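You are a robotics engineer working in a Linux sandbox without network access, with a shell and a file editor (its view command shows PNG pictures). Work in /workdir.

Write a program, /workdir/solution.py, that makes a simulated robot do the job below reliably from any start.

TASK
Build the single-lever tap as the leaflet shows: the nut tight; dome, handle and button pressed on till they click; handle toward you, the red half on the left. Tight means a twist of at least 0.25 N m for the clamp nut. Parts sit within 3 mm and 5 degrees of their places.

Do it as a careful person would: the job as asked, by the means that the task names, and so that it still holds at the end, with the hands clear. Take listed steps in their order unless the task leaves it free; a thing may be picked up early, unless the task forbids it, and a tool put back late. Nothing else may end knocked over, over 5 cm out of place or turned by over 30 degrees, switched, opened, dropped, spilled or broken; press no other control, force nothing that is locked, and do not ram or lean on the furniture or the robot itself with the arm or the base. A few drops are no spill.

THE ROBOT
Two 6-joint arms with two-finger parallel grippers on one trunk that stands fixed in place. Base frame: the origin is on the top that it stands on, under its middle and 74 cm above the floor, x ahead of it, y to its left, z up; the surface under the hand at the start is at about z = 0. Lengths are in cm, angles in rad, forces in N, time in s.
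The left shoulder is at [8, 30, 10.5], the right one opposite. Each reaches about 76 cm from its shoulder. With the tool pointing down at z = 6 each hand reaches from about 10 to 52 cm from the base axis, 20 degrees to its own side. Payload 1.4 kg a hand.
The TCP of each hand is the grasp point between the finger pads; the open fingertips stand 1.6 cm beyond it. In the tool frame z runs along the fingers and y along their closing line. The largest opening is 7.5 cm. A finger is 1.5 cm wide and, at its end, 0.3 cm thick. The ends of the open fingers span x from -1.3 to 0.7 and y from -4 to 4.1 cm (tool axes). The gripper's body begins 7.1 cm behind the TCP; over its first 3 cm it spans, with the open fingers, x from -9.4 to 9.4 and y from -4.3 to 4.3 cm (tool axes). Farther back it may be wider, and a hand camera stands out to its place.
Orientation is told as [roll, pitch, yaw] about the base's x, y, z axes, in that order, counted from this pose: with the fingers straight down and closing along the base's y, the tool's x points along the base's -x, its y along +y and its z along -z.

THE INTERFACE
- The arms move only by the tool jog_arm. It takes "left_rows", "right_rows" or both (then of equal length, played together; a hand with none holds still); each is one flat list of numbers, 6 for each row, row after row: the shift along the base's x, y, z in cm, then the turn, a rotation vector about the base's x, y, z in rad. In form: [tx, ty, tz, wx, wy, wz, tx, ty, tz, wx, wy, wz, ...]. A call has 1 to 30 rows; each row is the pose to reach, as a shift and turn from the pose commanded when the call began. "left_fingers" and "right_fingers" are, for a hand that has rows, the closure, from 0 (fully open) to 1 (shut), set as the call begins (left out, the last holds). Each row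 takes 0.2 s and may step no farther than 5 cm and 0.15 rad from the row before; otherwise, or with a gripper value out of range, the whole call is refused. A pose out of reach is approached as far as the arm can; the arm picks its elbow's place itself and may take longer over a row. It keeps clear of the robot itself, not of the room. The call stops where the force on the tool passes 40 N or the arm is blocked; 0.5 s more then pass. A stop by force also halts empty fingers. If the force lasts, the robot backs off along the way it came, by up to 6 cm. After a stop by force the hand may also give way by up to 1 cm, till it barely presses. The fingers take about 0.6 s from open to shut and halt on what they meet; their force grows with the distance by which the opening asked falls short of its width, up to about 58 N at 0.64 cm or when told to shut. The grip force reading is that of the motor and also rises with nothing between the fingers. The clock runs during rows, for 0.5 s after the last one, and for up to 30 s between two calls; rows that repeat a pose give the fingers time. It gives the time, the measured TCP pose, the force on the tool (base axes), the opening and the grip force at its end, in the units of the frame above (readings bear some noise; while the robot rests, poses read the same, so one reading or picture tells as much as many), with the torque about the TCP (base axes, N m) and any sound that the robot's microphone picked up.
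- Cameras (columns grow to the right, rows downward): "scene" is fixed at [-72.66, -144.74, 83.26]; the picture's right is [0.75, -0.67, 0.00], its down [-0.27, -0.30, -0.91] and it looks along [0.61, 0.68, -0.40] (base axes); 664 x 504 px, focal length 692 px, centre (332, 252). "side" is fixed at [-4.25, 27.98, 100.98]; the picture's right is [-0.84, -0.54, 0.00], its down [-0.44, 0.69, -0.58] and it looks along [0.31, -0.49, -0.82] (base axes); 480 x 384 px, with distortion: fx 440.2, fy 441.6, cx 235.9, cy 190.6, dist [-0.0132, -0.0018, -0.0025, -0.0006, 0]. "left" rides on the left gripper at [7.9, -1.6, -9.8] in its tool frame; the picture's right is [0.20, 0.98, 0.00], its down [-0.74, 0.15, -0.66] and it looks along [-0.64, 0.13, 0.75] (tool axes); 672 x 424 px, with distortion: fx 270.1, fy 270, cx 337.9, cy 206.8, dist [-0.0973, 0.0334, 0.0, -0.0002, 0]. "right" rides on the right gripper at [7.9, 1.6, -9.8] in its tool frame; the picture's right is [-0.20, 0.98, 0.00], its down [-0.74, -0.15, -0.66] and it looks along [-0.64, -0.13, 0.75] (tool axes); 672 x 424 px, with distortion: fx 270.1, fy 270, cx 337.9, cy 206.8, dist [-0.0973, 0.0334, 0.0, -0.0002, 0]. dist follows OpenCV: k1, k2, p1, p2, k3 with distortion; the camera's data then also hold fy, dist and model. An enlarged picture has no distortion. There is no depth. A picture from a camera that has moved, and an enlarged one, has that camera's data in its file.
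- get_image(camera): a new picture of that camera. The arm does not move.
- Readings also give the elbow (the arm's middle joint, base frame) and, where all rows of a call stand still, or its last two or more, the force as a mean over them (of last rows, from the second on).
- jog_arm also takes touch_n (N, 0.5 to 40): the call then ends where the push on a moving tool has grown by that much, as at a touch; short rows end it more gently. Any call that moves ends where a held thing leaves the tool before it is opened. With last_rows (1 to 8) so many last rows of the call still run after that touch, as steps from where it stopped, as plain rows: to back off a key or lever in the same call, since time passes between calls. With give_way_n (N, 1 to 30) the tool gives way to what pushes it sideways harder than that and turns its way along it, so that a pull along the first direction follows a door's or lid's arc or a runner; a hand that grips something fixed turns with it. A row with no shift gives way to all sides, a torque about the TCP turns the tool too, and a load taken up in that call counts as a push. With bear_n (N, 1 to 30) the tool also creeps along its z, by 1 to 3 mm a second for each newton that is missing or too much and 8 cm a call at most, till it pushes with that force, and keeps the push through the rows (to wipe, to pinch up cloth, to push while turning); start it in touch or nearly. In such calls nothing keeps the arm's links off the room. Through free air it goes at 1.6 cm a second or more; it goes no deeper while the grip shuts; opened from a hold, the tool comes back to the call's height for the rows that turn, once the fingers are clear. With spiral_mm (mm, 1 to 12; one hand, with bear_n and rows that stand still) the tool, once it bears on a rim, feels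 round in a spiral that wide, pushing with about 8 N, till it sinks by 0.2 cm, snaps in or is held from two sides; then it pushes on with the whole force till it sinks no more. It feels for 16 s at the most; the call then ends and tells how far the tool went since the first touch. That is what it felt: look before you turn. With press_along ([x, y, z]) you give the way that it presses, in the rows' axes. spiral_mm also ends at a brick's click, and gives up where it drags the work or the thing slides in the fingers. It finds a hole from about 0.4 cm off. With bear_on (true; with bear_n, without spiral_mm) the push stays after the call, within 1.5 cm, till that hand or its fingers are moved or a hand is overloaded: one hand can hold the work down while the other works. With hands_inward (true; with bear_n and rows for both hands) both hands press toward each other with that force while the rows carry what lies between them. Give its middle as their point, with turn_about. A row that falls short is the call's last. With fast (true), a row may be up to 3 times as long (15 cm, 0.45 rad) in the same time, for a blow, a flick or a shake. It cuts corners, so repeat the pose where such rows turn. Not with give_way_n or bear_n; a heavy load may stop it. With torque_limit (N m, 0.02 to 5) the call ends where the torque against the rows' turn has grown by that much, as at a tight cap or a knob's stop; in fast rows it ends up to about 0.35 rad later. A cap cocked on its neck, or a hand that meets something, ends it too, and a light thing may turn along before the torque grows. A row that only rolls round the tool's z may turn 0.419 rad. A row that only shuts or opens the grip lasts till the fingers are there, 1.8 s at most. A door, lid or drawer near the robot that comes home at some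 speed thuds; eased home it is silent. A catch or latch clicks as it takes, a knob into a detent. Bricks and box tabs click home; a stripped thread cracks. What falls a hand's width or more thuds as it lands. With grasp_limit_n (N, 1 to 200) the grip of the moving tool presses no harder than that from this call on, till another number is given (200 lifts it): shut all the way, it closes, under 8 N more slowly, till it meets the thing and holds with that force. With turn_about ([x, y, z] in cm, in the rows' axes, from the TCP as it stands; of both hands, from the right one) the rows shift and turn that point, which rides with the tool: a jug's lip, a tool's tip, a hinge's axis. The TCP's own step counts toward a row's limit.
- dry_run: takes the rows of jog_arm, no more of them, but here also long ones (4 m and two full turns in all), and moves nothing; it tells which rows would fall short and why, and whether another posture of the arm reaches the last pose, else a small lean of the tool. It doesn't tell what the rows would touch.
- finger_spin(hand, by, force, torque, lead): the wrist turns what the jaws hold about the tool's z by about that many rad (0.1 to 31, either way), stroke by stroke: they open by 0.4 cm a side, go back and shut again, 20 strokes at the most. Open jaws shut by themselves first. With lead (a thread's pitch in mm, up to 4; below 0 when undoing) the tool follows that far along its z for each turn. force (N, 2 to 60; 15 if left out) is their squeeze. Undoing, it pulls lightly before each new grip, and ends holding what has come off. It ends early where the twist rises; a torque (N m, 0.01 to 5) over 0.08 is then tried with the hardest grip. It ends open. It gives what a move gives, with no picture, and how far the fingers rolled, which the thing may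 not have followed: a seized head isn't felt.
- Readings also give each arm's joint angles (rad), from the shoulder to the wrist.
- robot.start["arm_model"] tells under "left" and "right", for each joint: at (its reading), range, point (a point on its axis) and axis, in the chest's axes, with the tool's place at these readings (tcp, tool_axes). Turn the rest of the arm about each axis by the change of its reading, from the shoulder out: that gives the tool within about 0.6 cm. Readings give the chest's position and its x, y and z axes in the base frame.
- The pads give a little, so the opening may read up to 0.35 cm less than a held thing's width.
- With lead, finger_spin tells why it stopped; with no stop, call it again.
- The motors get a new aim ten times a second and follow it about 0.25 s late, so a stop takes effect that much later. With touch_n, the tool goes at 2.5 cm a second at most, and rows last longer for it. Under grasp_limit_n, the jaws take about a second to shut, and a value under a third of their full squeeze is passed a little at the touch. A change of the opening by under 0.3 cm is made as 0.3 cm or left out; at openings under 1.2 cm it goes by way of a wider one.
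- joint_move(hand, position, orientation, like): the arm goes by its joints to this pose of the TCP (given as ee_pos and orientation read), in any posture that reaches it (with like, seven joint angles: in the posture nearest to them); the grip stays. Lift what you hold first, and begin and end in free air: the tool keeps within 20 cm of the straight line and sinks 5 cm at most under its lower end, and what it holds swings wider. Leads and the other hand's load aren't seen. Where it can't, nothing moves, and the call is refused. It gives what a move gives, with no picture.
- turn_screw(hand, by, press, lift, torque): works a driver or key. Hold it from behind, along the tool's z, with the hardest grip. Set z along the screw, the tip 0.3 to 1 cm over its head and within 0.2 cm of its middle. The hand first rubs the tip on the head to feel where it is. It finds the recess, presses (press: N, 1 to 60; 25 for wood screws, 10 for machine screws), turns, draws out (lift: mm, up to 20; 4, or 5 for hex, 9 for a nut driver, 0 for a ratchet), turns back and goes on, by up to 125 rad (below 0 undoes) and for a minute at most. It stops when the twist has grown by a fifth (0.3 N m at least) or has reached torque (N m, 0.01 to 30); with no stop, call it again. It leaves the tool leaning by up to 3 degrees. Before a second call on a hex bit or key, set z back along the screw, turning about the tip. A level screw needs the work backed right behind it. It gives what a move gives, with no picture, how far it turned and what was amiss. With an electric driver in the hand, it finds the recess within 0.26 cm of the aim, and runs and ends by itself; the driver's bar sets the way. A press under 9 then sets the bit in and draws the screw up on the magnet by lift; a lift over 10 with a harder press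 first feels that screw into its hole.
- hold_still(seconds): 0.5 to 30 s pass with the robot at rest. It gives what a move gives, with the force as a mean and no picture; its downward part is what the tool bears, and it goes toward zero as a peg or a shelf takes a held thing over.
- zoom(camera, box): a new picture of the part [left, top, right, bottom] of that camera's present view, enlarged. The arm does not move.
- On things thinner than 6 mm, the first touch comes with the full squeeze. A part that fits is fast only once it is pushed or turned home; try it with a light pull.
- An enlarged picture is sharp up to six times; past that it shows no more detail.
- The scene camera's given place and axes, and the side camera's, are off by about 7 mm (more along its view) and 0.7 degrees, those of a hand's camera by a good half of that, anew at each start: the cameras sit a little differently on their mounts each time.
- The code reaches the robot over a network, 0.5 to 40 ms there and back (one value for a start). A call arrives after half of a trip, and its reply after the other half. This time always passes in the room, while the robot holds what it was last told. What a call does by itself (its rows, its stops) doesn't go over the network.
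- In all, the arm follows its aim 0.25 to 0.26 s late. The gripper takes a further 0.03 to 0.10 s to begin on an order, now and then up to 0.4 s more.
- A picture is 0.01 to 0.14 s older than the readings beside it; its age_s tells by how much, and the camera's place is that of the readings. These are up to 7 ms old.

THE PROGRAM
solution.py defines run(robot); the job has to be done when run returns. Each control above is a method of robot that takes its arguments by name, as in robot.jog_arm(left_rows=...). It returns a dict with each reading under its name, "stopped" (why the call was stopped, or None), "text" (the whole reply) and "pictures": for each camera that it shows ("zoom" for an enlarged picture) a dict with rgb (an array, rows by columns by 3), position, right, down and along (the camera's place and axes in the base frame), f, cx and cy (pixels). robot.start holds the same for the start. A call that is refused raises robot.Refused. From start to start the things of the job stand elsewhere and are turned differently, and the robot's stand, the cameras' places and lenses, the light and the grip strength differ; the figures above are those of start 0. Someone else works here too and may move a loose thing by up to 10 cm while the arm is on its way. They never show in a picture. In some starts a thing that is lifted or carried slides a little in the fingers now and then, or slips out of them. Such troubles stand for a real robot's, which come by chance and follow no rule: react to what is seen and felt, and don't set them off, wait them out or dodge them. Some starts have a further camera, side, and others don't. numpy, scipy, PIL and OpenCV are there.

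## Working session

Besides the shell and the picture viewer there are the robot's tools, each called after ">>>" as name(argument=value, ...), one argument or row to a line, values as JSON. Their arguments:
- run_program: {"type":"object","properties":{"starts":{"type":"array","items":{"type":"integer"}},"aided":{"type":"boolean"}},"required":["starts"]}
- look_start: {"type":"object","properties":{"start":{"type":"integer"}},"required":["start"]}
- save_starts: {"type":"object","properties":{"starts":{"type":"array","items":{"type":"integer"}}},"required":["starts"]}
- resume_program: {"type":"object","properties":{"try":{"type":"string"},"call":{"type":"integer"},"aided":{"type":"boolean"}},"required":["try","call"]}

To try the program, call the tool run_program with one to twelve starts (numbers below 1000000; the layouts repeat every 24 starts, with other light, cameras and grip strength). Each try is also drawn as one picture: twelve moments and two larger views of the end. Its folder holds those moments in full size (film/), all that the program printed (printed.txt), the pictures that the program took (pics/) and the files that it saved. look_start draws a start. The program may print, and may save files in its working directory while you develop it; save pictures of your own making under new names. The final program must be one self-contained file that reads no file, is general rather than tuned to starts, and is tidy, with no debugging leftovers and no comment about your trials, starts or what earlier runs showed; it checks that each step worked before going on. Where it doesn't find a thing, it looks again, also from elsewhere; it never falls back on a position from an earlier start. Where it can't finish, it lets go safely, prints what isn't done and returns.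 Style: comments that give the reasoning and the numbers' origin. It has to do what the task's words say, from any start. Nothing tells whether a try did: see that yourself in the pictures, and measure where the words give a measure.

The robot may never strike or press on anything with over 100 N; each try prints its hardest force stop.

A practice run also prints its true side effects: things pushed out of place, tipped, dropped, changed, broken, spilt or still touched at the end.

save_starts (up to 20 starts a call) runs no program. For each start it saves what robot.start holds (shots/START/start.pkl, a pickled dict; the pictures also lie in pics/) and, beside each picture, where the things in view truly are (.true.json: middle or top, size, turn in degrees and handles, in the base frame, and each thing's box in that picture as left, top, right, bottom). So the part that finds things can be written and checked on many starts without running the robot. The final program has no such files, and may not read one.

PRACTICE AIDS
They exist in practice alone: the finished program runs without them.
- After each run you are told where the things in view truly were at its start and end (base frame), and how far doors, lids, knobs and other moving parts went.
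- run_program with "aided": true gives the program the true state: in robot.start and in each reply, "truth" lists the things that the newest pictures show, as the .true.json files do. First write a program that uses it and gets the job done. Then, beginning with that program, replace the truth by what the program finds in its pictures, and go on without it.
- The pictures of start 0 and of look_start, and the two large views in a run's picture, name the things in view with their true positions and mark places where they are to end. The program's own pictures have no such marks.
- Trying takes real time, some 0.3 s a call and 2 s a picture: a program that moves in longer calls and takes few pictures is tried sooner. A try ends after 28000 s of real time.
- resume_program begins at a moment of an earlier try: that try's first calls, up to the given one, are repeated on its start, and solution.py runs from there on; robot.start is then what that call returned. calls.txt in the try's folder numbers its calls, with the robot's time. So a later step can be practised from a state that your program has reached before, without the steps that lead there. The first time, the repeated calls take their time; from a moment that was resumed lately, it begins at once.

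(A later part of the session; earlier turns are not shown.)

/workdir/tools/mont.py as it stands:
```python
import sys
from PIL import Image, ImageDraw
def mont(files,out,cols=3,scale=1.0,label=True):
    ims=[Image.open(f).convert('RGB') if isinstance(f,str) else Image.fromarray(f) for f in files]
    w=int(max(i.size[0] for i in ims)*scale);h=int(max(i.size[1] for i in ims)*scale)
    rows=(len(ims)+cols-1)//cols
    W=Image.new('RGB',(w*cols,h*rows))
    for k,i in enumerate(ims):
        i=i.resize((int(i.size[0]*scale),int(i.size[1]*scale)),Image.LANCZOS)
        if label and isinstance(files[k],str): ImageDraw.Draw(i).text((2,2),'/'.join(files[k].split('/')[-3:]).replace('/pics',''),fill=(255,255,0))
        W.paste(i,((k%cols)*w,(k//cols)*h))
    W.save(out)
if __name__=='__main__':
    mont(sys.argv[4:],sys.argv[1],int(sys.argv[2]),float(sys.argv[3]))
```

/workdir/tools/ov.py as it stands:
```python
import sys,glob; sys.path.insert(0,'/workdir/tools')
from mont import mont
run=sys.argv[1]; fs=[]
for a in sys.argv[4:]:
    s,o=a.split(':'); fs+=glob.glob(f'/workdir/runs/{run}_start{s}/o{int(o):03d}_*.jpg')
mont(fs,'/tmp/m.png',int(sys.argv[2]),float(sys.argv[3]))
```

View /tmp/m.png

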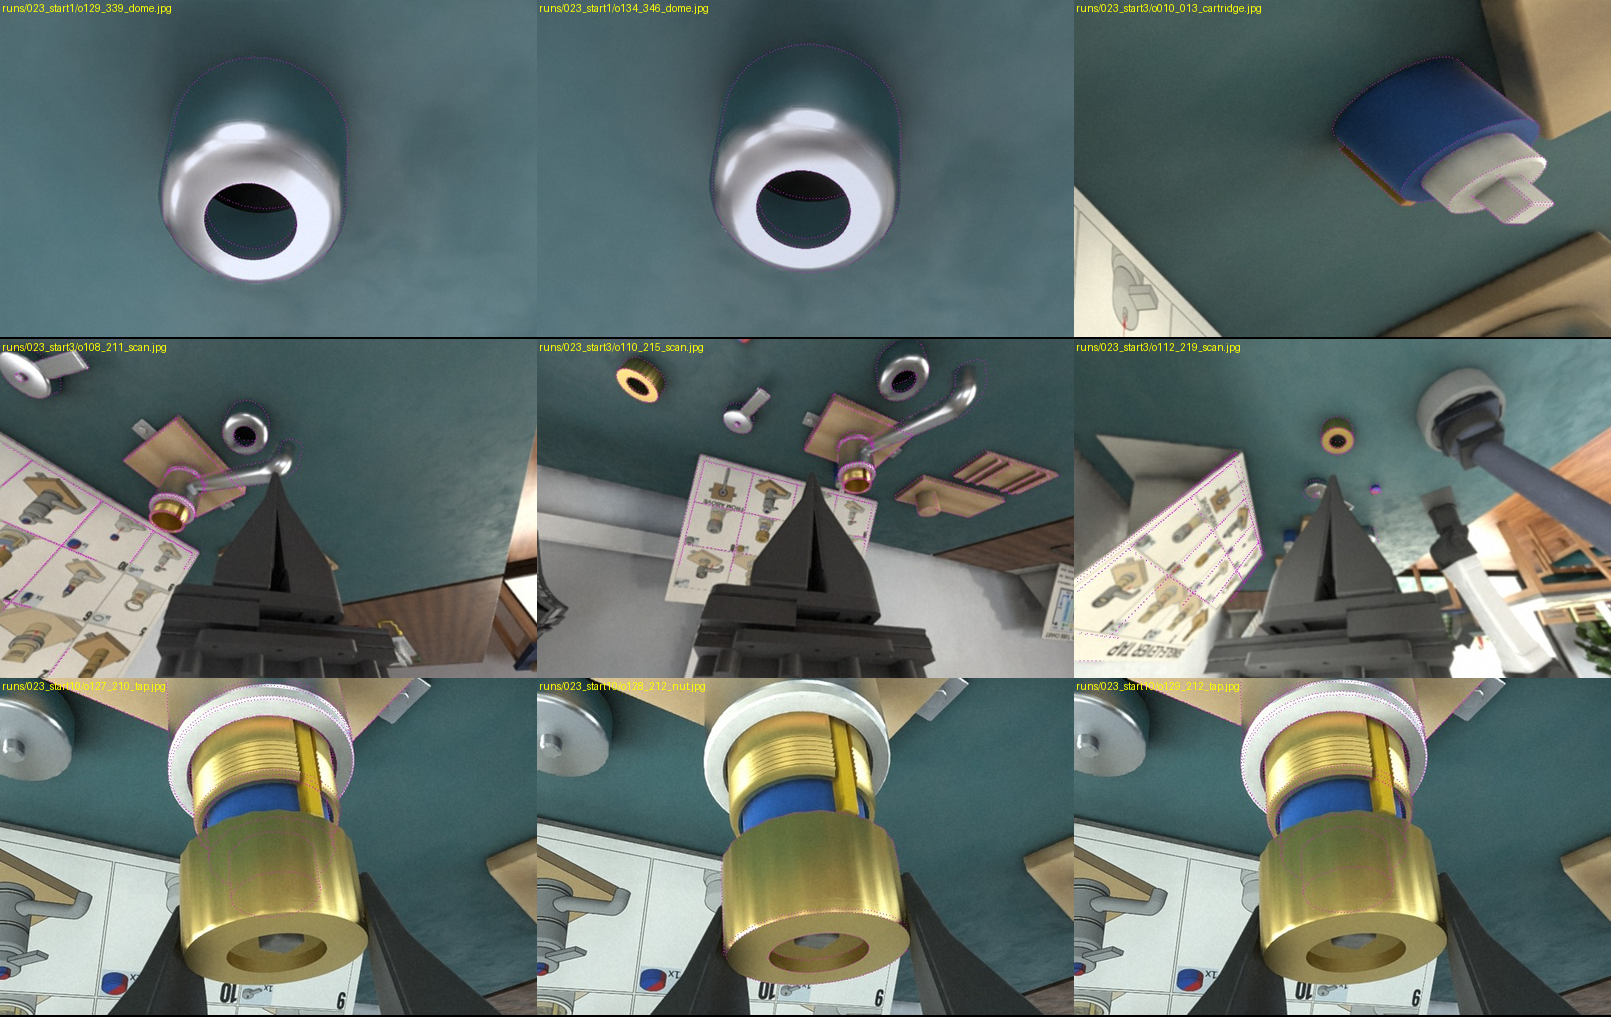

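```bash
cd /workdir && grep -n "GRIP\|SETBACK\|TEXT" runs/023_start7/out.txt | cut -c1-215 | awk 'NR<12 || /GRIP/'; for s in 5 12 4; do echo "--- $s"; awk '/===== advance spout/,/RESULT/' runs/023_start$s/out.txt | grep "GRIP\|SNAP\|LET_GO\|located\|gripped\|TRUE" | awk '/TRUE/{if($0==p)next; sub(/^\[[^]]*\] */,""); if($0==q)next; q=$0} {print}' | cut -c1-150 | head -24; done
```

```text
70:[45 42s] GRIP base ring right cost 3.4 final lean 0.15 open 6.7 at [  3.75 -15.96] target [ 0.   0.   1.8 -0. ]
71:[46 47s]   TEXT jog_arm right hand out of reach, approached as far as the arm can: row 18 (row 18: the arm would meet the robot's body; short by 0.5 cm and 0.017 rad)
76:[49 50s]   TEXT jog_arm right hand out of reach, approached as far as the arm can: row 1 (row 1: the arm would meet the robot's body; short by 0.3 cm and 0.035 rad)
78:[50 51s]   TEXT jog_arm right hand out of reach, approached as far as the arm can: row 2 (row 2: the arm would meet the robot's body; short by 1.4 cm and 0.017 rad)
80:[50 51s] SETBACK the hand doesn't get to its place
89:[53 55s] GRIP base ring right cost 3.8 final lean 0.30 open 7.5 at [  3.79 -15.89] target [ 0.    0.    1.8  -2.62]
90:[54 57s]   TEXT jog_arm right hand out of reach, approached as far as the arm can: row 2 (row 2: joint 4 at its end (1 is at the shoulder); short by 1.8 cm and 0.07 rad)
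95:[57 63s]   TEXT jog_arm right hand out of reach, approached as far as the arm can: row 14 (row 14: the arm would meet the robot's body; short by 0.7 cm and 0.07 rad)
97:[58 64s]   TEXT jog_arm right hand out of reach, approached as far as the arm can: row 1 (row 1: the arm would meet the robot's body; short by 0.5 cm and 0.035 rad)
99:[58 64s] SETBACK the hand doesn't get to its place
108:[61 66s] GRIP base ring right cost 4.1 final lean 0.30 open 6.7 at [  3.72 -15.94] target [ 0.    0.    1.8  -2.62]
126:[69 78s] GRIP base ring right cost 4.9 final lean 0.30 open 6.7 at [  3.71 -15.87] target [ 0.    0.    1.8  -2.62]
145:[77 90s] GRIP base ring right cost 5.8 final lean 0.15 open 6.7 at [  3.72 -15.84] target [ 0.   0.   1.8 -0. ]
167:[87 102s] GRIP base ring right cost 4.4 final lean 0.00 open 6.7 at [  3.63 -15.83] target [ 0.    0.    1.8  -2.88]
186:[95 115s] GRIP base ring right cost 6.3 final lean 0.15 open 6.7 at [  3.68 -15.79] target [ 0.   0.   1.8 -0. ]
205:[103 126s] GRIP base ring right cost 5.3 final lean 0.15 open 6.7 at [  3.73 -15.89] target [ 0.   0.   1.8 -0. ]
--- 5
[117 163s] located spout off 0.40 [63.87 30.58  1.98]
TRUE tap spout [55.9, 37.5, 2.0] yaw 167.0 tilt 90 [-1.7, 5.6]
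[117 163s] GRIP spout left cost 7.3 VIA lean 1.32 open 3.9 at [63.87 30.58] target [ 22.4  -15.74   2.75   2.52]
[120 169s] located spout off 1.00 [63.   31.05  2.06]
[122 172s] located spout off 0.99 [62.99 31.05  2.73]
[124 175s] located spout off 0.06 [62.99 31.12  2.74]
[127 183s] gripped True 2.02 52.3 [-0.23  0.68  1.37  0.63  1.06 -0.83] [ 0.05 -0.06  0.02  0.09 -0.08  0.14]
TRUE tap spout [55.1, 37.5, 7.4] yaw 146.0 tilt 91 [4.1, 10.6]
TRUE tap spout [17.7, -6.8, 7.2] yaw 174.0 tilt 87 [3.0, 11.3]
[136 208s] LET_GO spout [ 22.44 -16.12   3.28]
[141 217s] located spout off 1.30 [ 21.74 -16.18   2.75]
TRUE tap spout [17.4, -8.0, 2.0] yaw 149.0 tilt 90 [-1.7, 5.6]
[141 217s] GRIP spout left cost 4.9 VIA lean 0.86 open 3.9 at [ 21.74 -16.18] target [ 22.4  -15.62   0.94   2.09]
[144 224s] located spout off 1.57 [ 22.15 -16.45   2.75]
[144 224s] gripped False 3.89 0.1 [ 1.11  0.06  2.22 -0.03  1.29  0.37] 
[144 224s] GRIP spout left cost 4.7 VIA lean 0.86 open 3.9 at [ 22.15 -16.45] target [ 22.4  -15.62   0.94   2.09]
[147 230s] located spout off 1.57 [ 22.19 -16.63   2.75]
[147 230s] gripped False 3.89 0.0 [1.05 0.15 2.03 0.28 1.15 0.39] 
[147 230s] GRIP spout left cost 4.9 VIA lean 0.86 open 3.9 at [ 22.19 -16.63] target [ 22.4  -15.62   0.94   2.09]
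[150 236s] located spout off 0.36 [ 21.99 -16.33   2.76]
[159 259s] located spout off 0.82 [ 21.8  -16.19   2.75]
[159 259s] GRIP spout left cost 5.2 VIA lean 0.86 open 3.9 at [ 21.8  -16.19] target [ 22.4  -15.62   0.94   2.09]
[162 267s] located spout off 0.96 [ 22.07 -16.6    2.75]
[164 270s] located spout off 0.34 [ 22.01 -16.29   2.76]
--- 12
[89 136s] located spout off 0.99 [41.6  29.62  3.27]
TRUE tap spout [33.5, 27.9, 2.2] yaw 151.0 tilt 101 [-2.0, 6.3]
[89 136s] GRIP spout left cost 7.3 VIA lean 1.20 open 3.9 at [41.6  29.62] target [33.68  1.5   2.75  3.04]
[92 143s] located spout off 0.63 [41.33 29.52  3.35]
[94 146s] located spout off 0.21 [41.22 29.5   3.4 ]
[97 154s] gripped True 2.03 51.2 [-0.17 -0.19  2.48  0.25  1.23  0.21] [-0.11  0.01 -0.05  0.17  0.14  0.08]
TRUE tap spout [32.8, 28.1, 8.4] yaw 148.0 tilt 99 [4.6, 12.2]
TRUE tap spout [27.2, 6.7, 7.3] yaw -168.0 tilt 89 [3.9, 10.7]
[106 177s] LET_GO spout [33.89  1.34  3.  ]
[112 186s] located spout off 0.89 [33.77  1.33  2.75]
TRUE tap spout [27.3, 6.1, 2.0] yaw 178.0 tilt 90 [-1.7, 5.7]
[112 186s] GRIP spout left cost 4.9 VIA lean 0.94 open 3.9 at [33.77  1.33] target [36.4  -5.62  0.94  2.09]
[115 193s] located spout off 0.10 [33.8   1.19  2.75]
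[123 211s] located spout off 0.12 [33.81  1.27  2.75]
TRUE tap spout [27.2, 6.1, 2.0] yaw 178.0 tilt 90 [-1.7, 5.6]
[123 211s] GRIP spout left cost 5.4 VIA lean 0.94 open 3.9 at [33.81  1.27] target [36.4  -5.62  0.94  2.09]
[126 219s] located spout off 0.09 [33.77  1.06  2.75]
[134 238s] located spout off 0.18 [34.06  1.17  2.75]
[134 238s] GRIP spout left cost 6.0 VIA lean 0.94 open 3.9 at [34.06  1.17] target [36.4  -5.62  0.94  2.09]
[137 245s] located spout off 0.19 [33.78  1.07  2.75]
[145 264s] located spout off 0.90 [33.64  1.36  2.75]
TRUE tap spout [27.2, 6.0, 2.0] yaw 178.0 tilt 90 [-1.7, 5.6]
[145 264s] GRIP spout left cost 6.6 VIA lean 0.94 open 3.9 at [33.64  1.36] target [36.4  -5.62  0.94  2.09]
[148 272s] located spout off 0.23 [33.64  1.12  2.75]
--- 4
[122 182s] located spout off 1.14 [21.7  26.21  2.75]
TRUE tap spout [23.6, 17.5, 2.0] yaw 70.0 tilt 90 [-1.7, 5.7]
[126 194s] located spout off 0.31 [21.66 26.18  2.74]
[126 194s] GRIP spout left cost 6.2 VIA lean 1.23 open 3.9 at [21.66 26.18] target [22.8  -8.    0.94  3.14]
[129 200s] located spout off 1.62 [21.47 26.17  2.75]
[129 200s] gripped False 3.89 0.0 [ 0.42  0.15  1.93  1.37  1.22 -0.97] 
[129 200s] GRIP spout right cost 8.3 VIA lean 1.32 open 3.9 at [21.47 26.17] target [ 9.5  11.68  2.75 -1.47]
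[134 216s] located spout off 0.81 [21.69 26.16  2.75]
[136 219s] located spout off 0.02 [21.71 26.16  2.75]
[139 227s] gripped True 2.0 60.7 [ 1.21  0.56  1.56  0.32  1.3  -0.37] [ 0.07 -0.04  0.04  0.01  0.17 -0.04]
TRUE tap spout [23.2, 16.6, 7.4] yaw 68.0 tilt 90 [4.3, 10.5]
TRUE tap spout [15.1, 3.5, 9.7] yaw -99.0 tilt 91 [5.7, 13.7]
[149 252s] LET_GO spout [ 9.32 12.06  2.55]
[155 265s] located spout off 0.13 [ 9.79 11.08  2.75]
TRUE tap spout [14.9, 3.6, 2.0] yaw 91.0 tilt 90 [-1.7, 5.6]
[155 265s] GRIP spout left cost 5.6 VIA lean 1.23 open 3.9 at [ 9.79 11.08] target [22.8  -8.    0.94  3.14]
[158 272s] located spout off 0.75 [ 9.73 11.13  2.76]
[160 275s] located spout off 0.75 [ 9.74 11.11  2.76]
[162 278s] located spout off 0.76 [ 9.77 11.15  2.76]
[168 294s] gripped True 2.06 60.1 [0.97 0.1  2.19 0.74 1.09 0.  ] [ 0.06 -0.04  0.05 -0.19  0.42 -0.59]
TRUE tap spout [15.8, 3.7, 7.7] yaw 73.0 tilt 88 [3.7, 11.7]
TRUE tap spout [27.6, 38.0, 7.9] yaw 92.0 tilt 89 [5.1, 10.6]
[178 320s] LET_GO spout [20.42 33.35  2.63]
[184 330s] located spout off 0.44 [20.67 33.49  2.75]
```

```bash
cd /workdir && for s in 5 12; do grep -B7 -m2 "SETBACK the fingers met" runs/023_start$s/out.txt | cut -c1-150; done; ls runs/023_start{5,12,4}/*snap* ; grep "fit spout" runs/023_start5/out.txt | sed -n 8,16p | cut -c1-130; python tools/ov.py 023 3 0.8 $(grep "fit spout.*LOCATE" runs/023_start5/out.txt | sed -n 5,10p | sed 's/.* o/5:/')
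```

```text
[150 236s] located spout off 0.36 [ 21.99 -16.33   2.76]
[150 236s]    TRUE tap spout [17.4, -8.0, 2.0] yaw 149.0 tilt 90 [-1.7, 5.6]
[151 239s]   steady [ 0.11 -0.12  0.1  -0.4   0.03  0.13]
[152 242s]   steady [-0.09  0.03 -0.06  0.   -0.1  -0.1 ]
[153 245s]   steady [ 0.01 -0.13  0.31 -0.52 -0.22 -0.13]
[154 248s]   steady [ 0.07 -0.14  0.32 -0.54  0.09  0.02]
[155 250s]   steady [ 0.01 -0.15  0.28 -0.59 -0.31 -0.13]
[156 252s] SETBACK the fingers met something on their way to the spout
--
[164 270s]    fit spout score 0.77 n 235 surprise 1 [-0.05  0.3   0.07 -0.05 -0.03 -0.4 ] LOCATE o94
[164 270s] located spout off 0.34 [ 22.01 -16.29   2.76]
[164 270s]    TRUE tap spout [17.4, -8.0, 2.0] yaw 149.0 tilt 90 [-1.7, 5.6]
[165 273s]   steady [-0.02 -0.03  0.06  0.03 -0.09  0.04]
[166 276s]   steady [ 0.01 -0.09  0.28 -0.34 -0.04 -0.17]
[167 279s]   steady [ 0.05 -0.13  0.27 -0.49 -0.21  0.06]
[168 281s]   steady [ 0.05 -0.13  0.26 -0.41  0.01 -0.07]
[169 283s] SETBACK the fingers met something on their way to the spout
[115 193s]    fit spout score 0.87 n 204 surprise 0 [ 0.02 -0.15 -0.   -0.03 -0.04 -1.05] LOCATE o62
[115 193s] located spout off 0.10 [33.8   1.19  2.75]
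[115 193s]    TRUE tap spout [27.3, 6.1, 2.0] yaw 178.0 tilt 90 [-1.7, 5.7]
[116 196s]   steady [ 0.06  0.05 -0.03 -0.06 -0.11  0.01]
[117 200s]   steady [ 0.04 -0.06  0.31 -0.61 -0.32  0.12]
[118 202s]   steady [ 0.   -0.11  0.29 -0.47  0.18 -0.27]
[119 205s]   steady [ 0.02 -0.12  0.29 -0.29 -0.01  0.23]
[120 206s] SETBACK the fingers met something on their way to the spout
--
[126 219s]    fit spout score 0.87 n 167 surprise 0 [-0.04 -0.23  0.   -0.02 -0.01 -1.54] LOCATE o65
[126 219s] located spout off 0.09 [33.77  1.06  2.75]
[126 219s]    TRUE tap spout [27.2, 6.1, 2.0] yaw 178.0 tilt 90 [-1.7, 5.6]
[127 222s]   steady [-0.04  0.03 -0.01  0.12  0.17  0.1 ]
[128 225s]   steady [-0.04 -0.13  0.37 -0.24  0.21  0.16]
[129 228s]   steady [-0.08 -0.12  0.3  -0.77 -0.04 -0.28]
[130 230s]   steady [-0.04 -0.1   0.27 -0.58  0.19  0.01]
[131 232s] SETBACK the fingers met something on their way to the spout
[117 163s]    fit spout score 0.66 n 225 surprise 3 [-0.52 -0.47 -0.19 -5.   -3.67 -2.63] LOCATE o78
[120 169s]    fit spout score 0.88 n 220 surprise 6 [-0.97  0.51  0.73  1.38  1.   -1.08] LOCATE o79
[122 172s]    fit spout score 0.81 n 217 surprise 11 [ 0.    0.01 -0.57 -0.43  0.09  0.49] LOCATE o80
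[124 175s]    fit spout score 0.83 n 202 surprise 2 [ 0.01  0.07 -0.11 -0.13 -0.06  0.07] LOCATE o81
[129 187s]    fit spout score 0.60 n 153 surprise 2 [ 0.05 -0.09 -0.18 -0.37  0.62 -0.04]  o82
[129 187s]    fit spout score 0.32 n 221 surprise 0 [-0.    0.   -0.05  0.14  0.19 -0.01]  o83
[131 194s]    fit spout score 0.71 n 151 surprise 1 [ 0.   -0.1   0.01 -0.3   0.49 -0.25]  o84
[131 194s]    fit spout score 0.72 n 149 surprise 0 [-0.02 -0.06  0.02  0.11 -0.54 -0.31]  o85
[141 217s]    fit spout score 0.68 n 220 surprise 1 [-0.78  0.03 -0.   -0.01  0.    0.04] LOCATE o87ls: cannot access 'runs/023_start5/*snap*': No such file or directory
ls: cannot access 'runs/023_start12/*snap*': No such file or directory
ls: cannot access 'runs/023_start4/*snap*': No such file or directory
```

View /tmp/m.png

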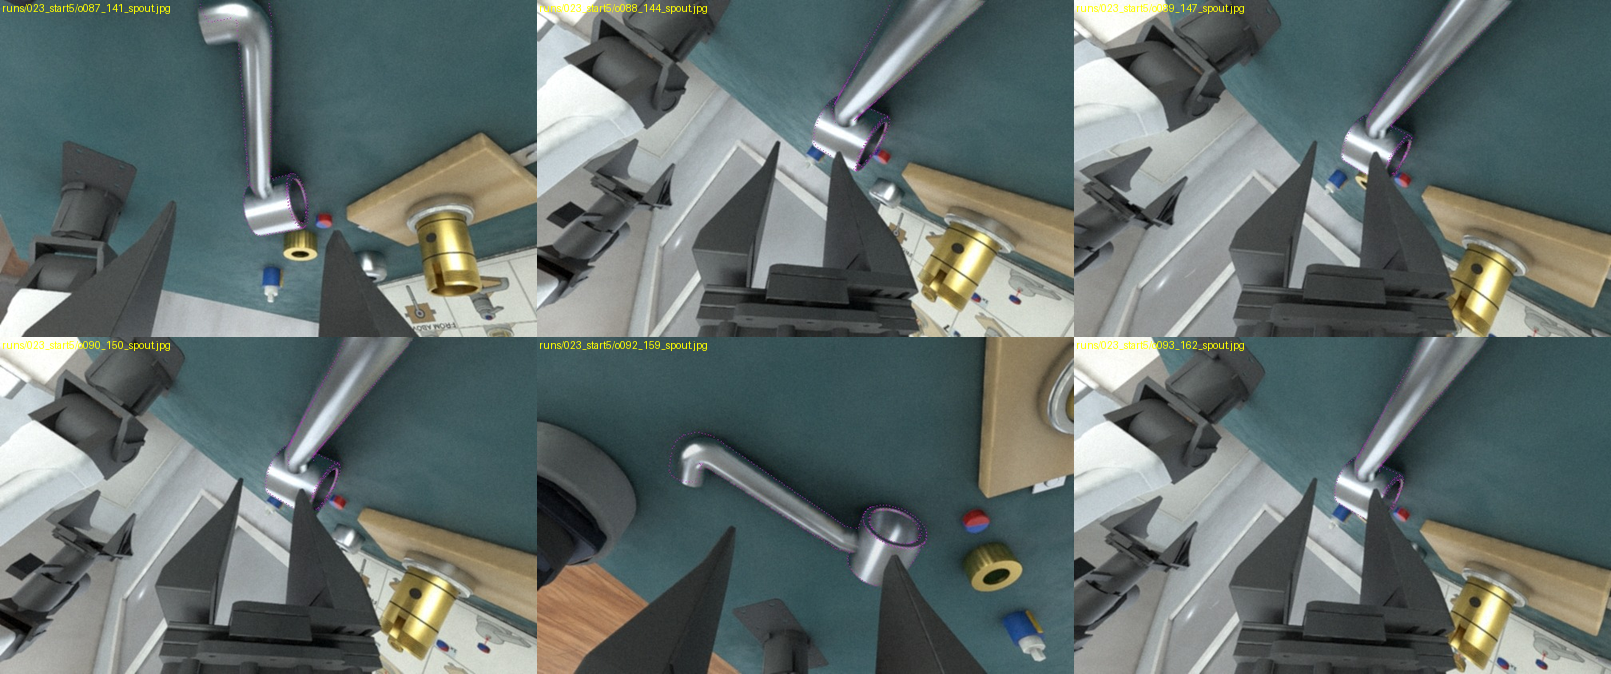

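```bash
cd /workdir; ls; wc -l src/*; cat tools/build.py; cat src/h_plan.py
```

```text
exp
pics
resume.txt
runs
shots
solution.py
src
src_ctx6
start0
tools
   169 src/a_geom.py
   121 src/b_mesh.py
   105 src/c_parts.py
   237 src/d_vision.py
   125 src/e_space.py
   230 src/f_arm.py
   220 src/g_cell.py
   252 src/h_plan.py
   263 src/i_find.py
   243 src/j_survey.py
   204 src/k_handle.py
   154 src/l_fit.py
   139 src/m_steps.py
    39 src/z_run.py
  2501 total
import sys,glob
parts=sorted(glob.glob('/workdir/src/*.py'))+sys.argv[1:]
open('/workdir/solution.py','w').write('\n\n'.join(open(p).read().rstrip('\n')+'\n' for p in parts))
# ------------------------------------------------------------ choosing grasps
class Part:
    """How a kind of part is held and how it goes on.

    width: across the grip. lows: heights over its underside for the fingertips' lowest corner.
    top: upper end of the gripped wall. entry: height of its underside over the table where the
    close fit begins. keyed: whether its turn matters. click: the push (N) at which it snaps home.
    """

    def __init__(self, width, lows, top, entry, keyed=False, click=0):
        self.width, self.lows, self.top, self.entry, self.keyed, self.click = width, lows, top, entry, keyed, click


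PARTS = {
    "base ring": Part(5.8, (0.15,), 1.04, BODY_TOP),
    "glide ring": Part(5.5, (-0.3, 0.02), 0.36, BODY_TOP),
    "spout": Part(5.5, (2.0,), 4.7, BODY_TOP, keyed=True),
    "cartridge": Part(3.48, (2.62,), 3.4, BODY_TOP, keyed=True),
    "nut": Part(4.8, (0.7,), 2.55, 11.4),
    "dome": Part(5.5, (1.0,), 2.9, 11.9, click=25),
    "handle": Part(4.5, (0.35,), 1.7, 14.0, keyed=True, click=20),
    "button": Part(2.0, (0.15,), 0.9, 15.2, keyed=True, click=8),
}


class Step:
    """A part's kind, the height of its underside when it is home, and the height to which it is led.

    A part that is screwed or clicks is `secured` once that has been felt or heard.
    """

    def __init__(self, kind, seat, halt):
        self.kind, self.seat, self.halt, self.part = kind, seat, halt, PARTS[kind]
        self.thing, self.secured, self.setbacks = None, kind != "nut" and not self.part.click, 0

    def home(self, yaw=0.0):
        """The part's pose on the tap. The spout hangs in its play by the weight of its tube."""
        droop = pose(rot([0, 0.031, 0]), (-0.07, 0, 0)) if self.kind == "spout" else np.eye(4)
        return flat_pose(0, 0, self.seat, yaw) @ droop


# The leaflet's order. The rings slide the last bit by themselves, where the palm would meet the
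# body's top or the fingertips the part below. The nut stops at its thread, the last three at their catches.
STEPS = [("base ring", 1.8, 3.0), ("glide ring", 2.9, 3.25), ("spout", 3.35, 3.3), ("glide ring", 8.14, 8.5),
         ("cartridge", 8.0, 8.0), ("nut", 9.2, 9.65), ("dome", 8.62, 8.8), ("handle", 12.7, 12.85),
         ("button", 14.7, 14.8)]
# With this lean the wrist's centre is right over the fingertips: a push then hardly bends the wrist.
BEST_LEAN = 0.24
LEANS = (-0.3, -0.15, 0.0, 0.12, BEST_LEAN, 0.36, 0.48, 0.6, 0.72, 0.82)
HOVER = 5.0
# The fingers come this much wider than the part; the second figure is for where things stand close.
SPARES = (1.8, 0.9)
# With a ring any lower than this, the palm comes near the body's top.
LOWEST = 3.4
# What it costs to put a part down and take it anew, on the scale of pose_cost.
REGRASP = 2.0


def pad_grasp(point, R, depth):
    """The tool pose that puts the pads, `depth` behind the fingertips, on a point."""
    return pose(R, np.array(point) - R @ [0.05, 0, TIP - depth])


class Grasps:
    """The ways to hold a kind of part: tool poses in its axes, widths and costs.

    Those of one `style` differ only by a turn about the part's axis. Those of style -1 serve only
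    to move the part about: to fetch it out of a corner, to stand it up or to swivel it.
    """

    def __init__(self, kind):
        part, rows, around = PARTS[kind], [], np.arange(24) * math.pi / 12
        for style, (low, lean) in enumerate(itertools.product(part.lows, LEANS)):
            depth = min(0.7, (part.top - low) / 2)
            # A fingertip is 1.06 cm wide, so its lower corner hangs by half of that times the lean.
            height = low + depth * math.cos(lean) + 0.53 * abs(math.sin(lean))
            if height < part.top + 0.25:
                cost = (2.5 + 0.4 * part.click) * (lean - BEST_LEAN) ** 2 + 1.5 * (low != part.lows[0])
                rows += [(pad_grasp((0, 0, height), tool_pose(UP, a, lean)[:3, :3], depth), part.width, style, cost)
                         for a in around]
        if len(SOLIDS[kind]) > 1:
            free = Space(SOLIDS[kind][1:]).clearance(carried(np.array([r[0] for r in rows]), hand_balls(part.width)))
            rows = [row for row, clear in zip(rows, free) if clear > 0.3]
        if kind == "spout":
            # Across the tube: from above, aslant, and from a side for when it lies.
            # The farther from the centre of weight, the worse.
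            ways = [(0, lean) for lean in (0, 0.3, 0.6, 0.9, 1.2)] + [
                (side * about, lean) for side in (1, -1) for about in (0.6, 0.8, 1.0, 1.3, 1.57)
                for lean in (-0.3, 0, 0.3, 0.6, 0.85)]
            for x, heading, (about, lean) in itertools.product((6.0, 9.0, 13.0), (0, math.pi), ways):
                R = TUBE_AXES @ rot([about, 0, 0]) @ tool_pose(UP, heading, lean)[:3, :3]
                point = (x, 0, 2.36 + 0.497 * (x - 4))
                rows.append((pad_grasp(point, R, 0.6 - 0.3 * abs(lean) * (about != 0)), 2.1, -1, 0.4 * (x - 5)))
        if kind == "handle":
            for x, heading, lean in itertools.product((4.2, 6.5), (0, math.pi), (-0.2, 0.1, 0.35, 0.6, 0.8)):
                rows.append((pad_grasp(apply(LEVER, (x, 0, 0)), tool_pose(UP, heading, lean)[:3, :3], 0.5),
                             1.6, -1, 0.4 * (x - 3)))
        own = Space(SOLIDS[kind])
        rows = [row for row in rows
                if row[2] >= 0 or own.clearance(carried(row[0], hand_balls(row[1] + SPARES[1]))) > 0.25]
        self.G, self.width, self.style, self.cost = (np.array(column) for column in zip(*rows))


grasps_of = functools.lru_cache(None)(Grasps)


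def raised(T, heights):
    """Poses (..., 4, 4) at each of the heights over them, as a new first axis."""
    out = np.repeat(T[None], len(heights), 0)
    out[..., 2, 3] += np.reshape(heights, (-1,) + (1,) * (T.ndim - 2))
    return out


def pose_cost(arm, T, heights, balls, space, least=0.18):
    """How hard it is for the tool to stand at the poses (..., 4, 4) and over them; inf if it can't."""
    q, margin = arm.kin.inverse(raised(T, heights))
    # Offsets and the wind-up for a push need about 0.06 rad of each joint's range.
    cost = np.where(margin > 0.06, 0.1 / np.maximum(margin, 0.06) + 0.12 * q[..., 5] ** 2, np.inf).max(0)
    ok = np.isfinite(cost)
    if ok.any():
        gaps = room(arm, q[:, ok], balls, space).min(0)
        cost[ok] += np.where(gaps > least, 0.25 / np.maximum(gaps, least), np.inf)
    return cost


def taking_costs(arm, kind, T, space, spare, heights=(0, 1.5, HOVER), thin=1):
    """For part poses (..., 4, 4) and each grasp the cost of going there, the fingers wider by `spare`."""
    grasps = grasps_of(kind)
    cost = np.empty(T.shape[:-2] + grasps.cost.shape)
    for width in set(grasps.width):
        these = grasps.width == width
        cost[..., these] = pose_cost(arm, T[..., None, :, :] @ grasps.G[these], heights,
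                                     hand_balls(min(width + spare, FULL_OPENING))[::thin], space)
    return cost


def stack_top(cell, but=None):
    return max([BODY_TOP] + [T[2, 3] + shape_of(thing.kind).vertices[:, 2].max()
                             for thing, T in cell.stack.items() if thing.kind != "spout" and thing is not but])


def planning_space(cell, arm, but=None):
    return cell.space(arm, but, parked(cell.other(arm)))


class Plan:
    """The cheapest transfer of a thing, given for each arm and grasp the costs of the rest of the way.

    A final plan ends on the tap, and its target is in the tap's axes.
    """

    def __init__(self, cell, thing, taking, onward, targets, final):
        total, grasps = taking + onward, grasps_of(thing.kind)
        spare, a, number = np.unravel_index(total.argmin(), total.shape)
        self.thing, self.arm, self.cost, self.final = thing, cell.arms[a], total.min(), final
        if self.cost == math.inf:
            # The nearer hand may yet find a way by a closer look.
            self.arm = min(cell.arms, key=lambda arm: norm(arm.kin.base - cell.pose_of(thing)[:2, 3]))
        self.grasp, self.width, self.target = grasps.G[number], grasps.width[number], targets[a, number]
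        self.opening = min(self.width + SPARES[spare], FULL_OPENING)


def reaching_costs(cell, thing, whim):
    """The cost of taking a thing, for each of the SPARES, arms and grasps.

    After a setback a random share, up to `whim`, leads to another grasp than the one that failed.
    """
    spaces = [planning_space(cell, arm) for arm in cell.arms]
    cost = np.array([[taking_costs(arm, thing.kind, cell.pose_of(thing), space, spare) + 0.8 * k
                      for arm, space in zip(cell.arms, spaces)] for k, spare in enumerate(SPARES)])
    return cost + whim * cell.chance.random(cost.shape[1:]) + whim * cell.chance.random((2, 1))


def turning_room(thing):
    """The nut needs room to be turned; 0.8 rad each way gives strokes of a quarter turn at least."""
    return (0, -0.8, 0.8) if thing.kind == "nut" else (0,)


def fitting_costs(cell, arm, thing, step):
    """For each grasp the cost of fitting the part with it, and the part's pose on the tap then."""
    grasps, home = grasps_of(thing.kind), pose(p=(0, 0, step.seat))
    G, style = grasps.G, grasps.style
    heights = (max(LOWEST - step.seat, 0), stack_top(cell, thing) + 1.5 - step.seat)
    balls, space = hand_balls(step.part.width + 0.8), planning_space(cell, arm, thing)
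    cost = np.max([pose_cost(arm, cell.tap @ flat_pose(0, 0, step.seat, turn) @ G, heights, balls, space)
                   for turn in turning_room(thing)], 0)
    cost = np.where(style >= 0, cost + grasps.cost, np.inf)
    best = np.arange(len(G))
    if not step.part.keyed:
        best = np.array([np.flatnonzero(style == s)[cost[style == s].argmin()] for s in style])
    return cost[best], home @ G[best] @ np.linalg.inv(G)


def placements(cell, thing):
    """Poses in which a part could be put down: at free spots between the things, which are surely on the table."""
    bases = np.array([arm.kin.base for arm in cell.arms])
    hull = cv2.convexHull(np.float32([*bases, *(T[:2, 3] for _, T in cell.standing())]))
    spots = np.array([(x, y, 0.5) for x in range(0, 70, 2) for y in range(-70, 71, 2)
                      if cv2.pointPolygonTest(hull, (x, y), True) > -2])
    space, shape = cell.space(but=thing), shape_of(thing.kind, 24)
    reach = np.linalg.norm(spots[:, None, :2] - bases, axis=2)
    # Wide gaps are best, and about 38 cm from an arm's foot, or from both; close to a foot is worst.
    worth = np.minimum(space.distance(spots) - shape.radius, 6) - 0.3 * np.abs(reach - 38).min(1)
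    worth -= 0.08 * np.maximum(reach.max(1) - 45, 0) + np.maximum(24 - reach.min(1), 0)
    poses = []
    for _ in range(8):
        spot = spots[worth.argmax()]
        worth[np.linalg.norm(spots - spot, axis=1) < 7] = -np.inf
        for turn, rest in itertools.product(np.arange(12) * math.pi / 6, SET_DOWN[thing.kind]):
            T = flat_pose(*spot[:2], 0, turn) @ shifted(rest, -apply(rest, shape.middle) * (1, 1, 0))
            if space.clearance(part_balls(thing.kind, T)) > 1.5:
                poses.append(T)
    return np.array(poses).reshape(-1, 4, 4)


def onward_costs(cell, thing, direct):
    """For each arm and grasp the least cost of getting the part home over the table, and where it is put first."""
    poses, grasps = placements(cell, thing), grasps_of(thing.kind)
    if not len(poses):
        return np.full_like(direct, np.inf), np.zeros(direct.shape + (4, 4))
    # At a free spot every third ball of the hand tells enough; the part itself is in no grasp's way.
    there = np.array([taking_costs(arm, thing.kind, poses, planning_space(cell, arm, thing), SPARES[1], (0, HOVER), 3)
                      for arm in cell.arms])
    holding = direct
    for _ in range(3):
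        lying = (there + holding[:, None]).min((0, 2))
        via = there + lying[:, None] + REGRASP + np.where(grasps.style < 0, grasps.cost, grasps.cost / 3)
        holding = np.minimum(direct, via.min(1))
    return via.min(1), poses[via.argmin(1)]


def plan_fitting(cell, thing, step):
    """The way of a loose part onto the tap: straight, or first to where it can be taken better."""
    taking = reaching_costs(cell, thing, 0.5 * step.setbacks)
    direct, targets = (np.array(column) for column in zip(*(fitting_costs(cell, arm, thing, step) for arm in cell.arms)))
    plans = [Plan(cell, thing, taking, direct, targets, True)]
    if plans[0].cost > taking.min() + direct.min() + REGRASP + 1:
        plans.append(Plan(cell, thing, taking, *onward_costs(cell, thing, direct), False))
    return min(plans, key=lambda plan: plan.cost)


def plan_on_tap(cell, step, target, swivel):
    """A grasp for a part that is on the tap, to swivel it or else to push it on to the target."""
    thing, grasps = step.thing, grasps_of(step.kind)
    lowest = shifted(target, max(LOWEST - target[2, 3], 0) * UP)
    way = np.array([cell.tap @ flat_pose(0, 0, 0, turn) @ blend(cell.stack[thing], lowest, share)
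                    for share in (0.5, 1) for turn in turning_room(thing)])
    onward = np.array([taking_costs(arm, step.kind, way, planning_space(cell, arm, thing), SPARES[1]).max(0)
                       for arm in cell.arms])
    onward += np.where(grasps.style < 0, 0 if swivel else np.inf, grasps.cost)
    return Plan(cell, thing, reaching_costs(cell, thing, 0.5 * step.setbacks), onward,
                np.broadcast_to(target, onward.shape + (4, 4)), True)
```

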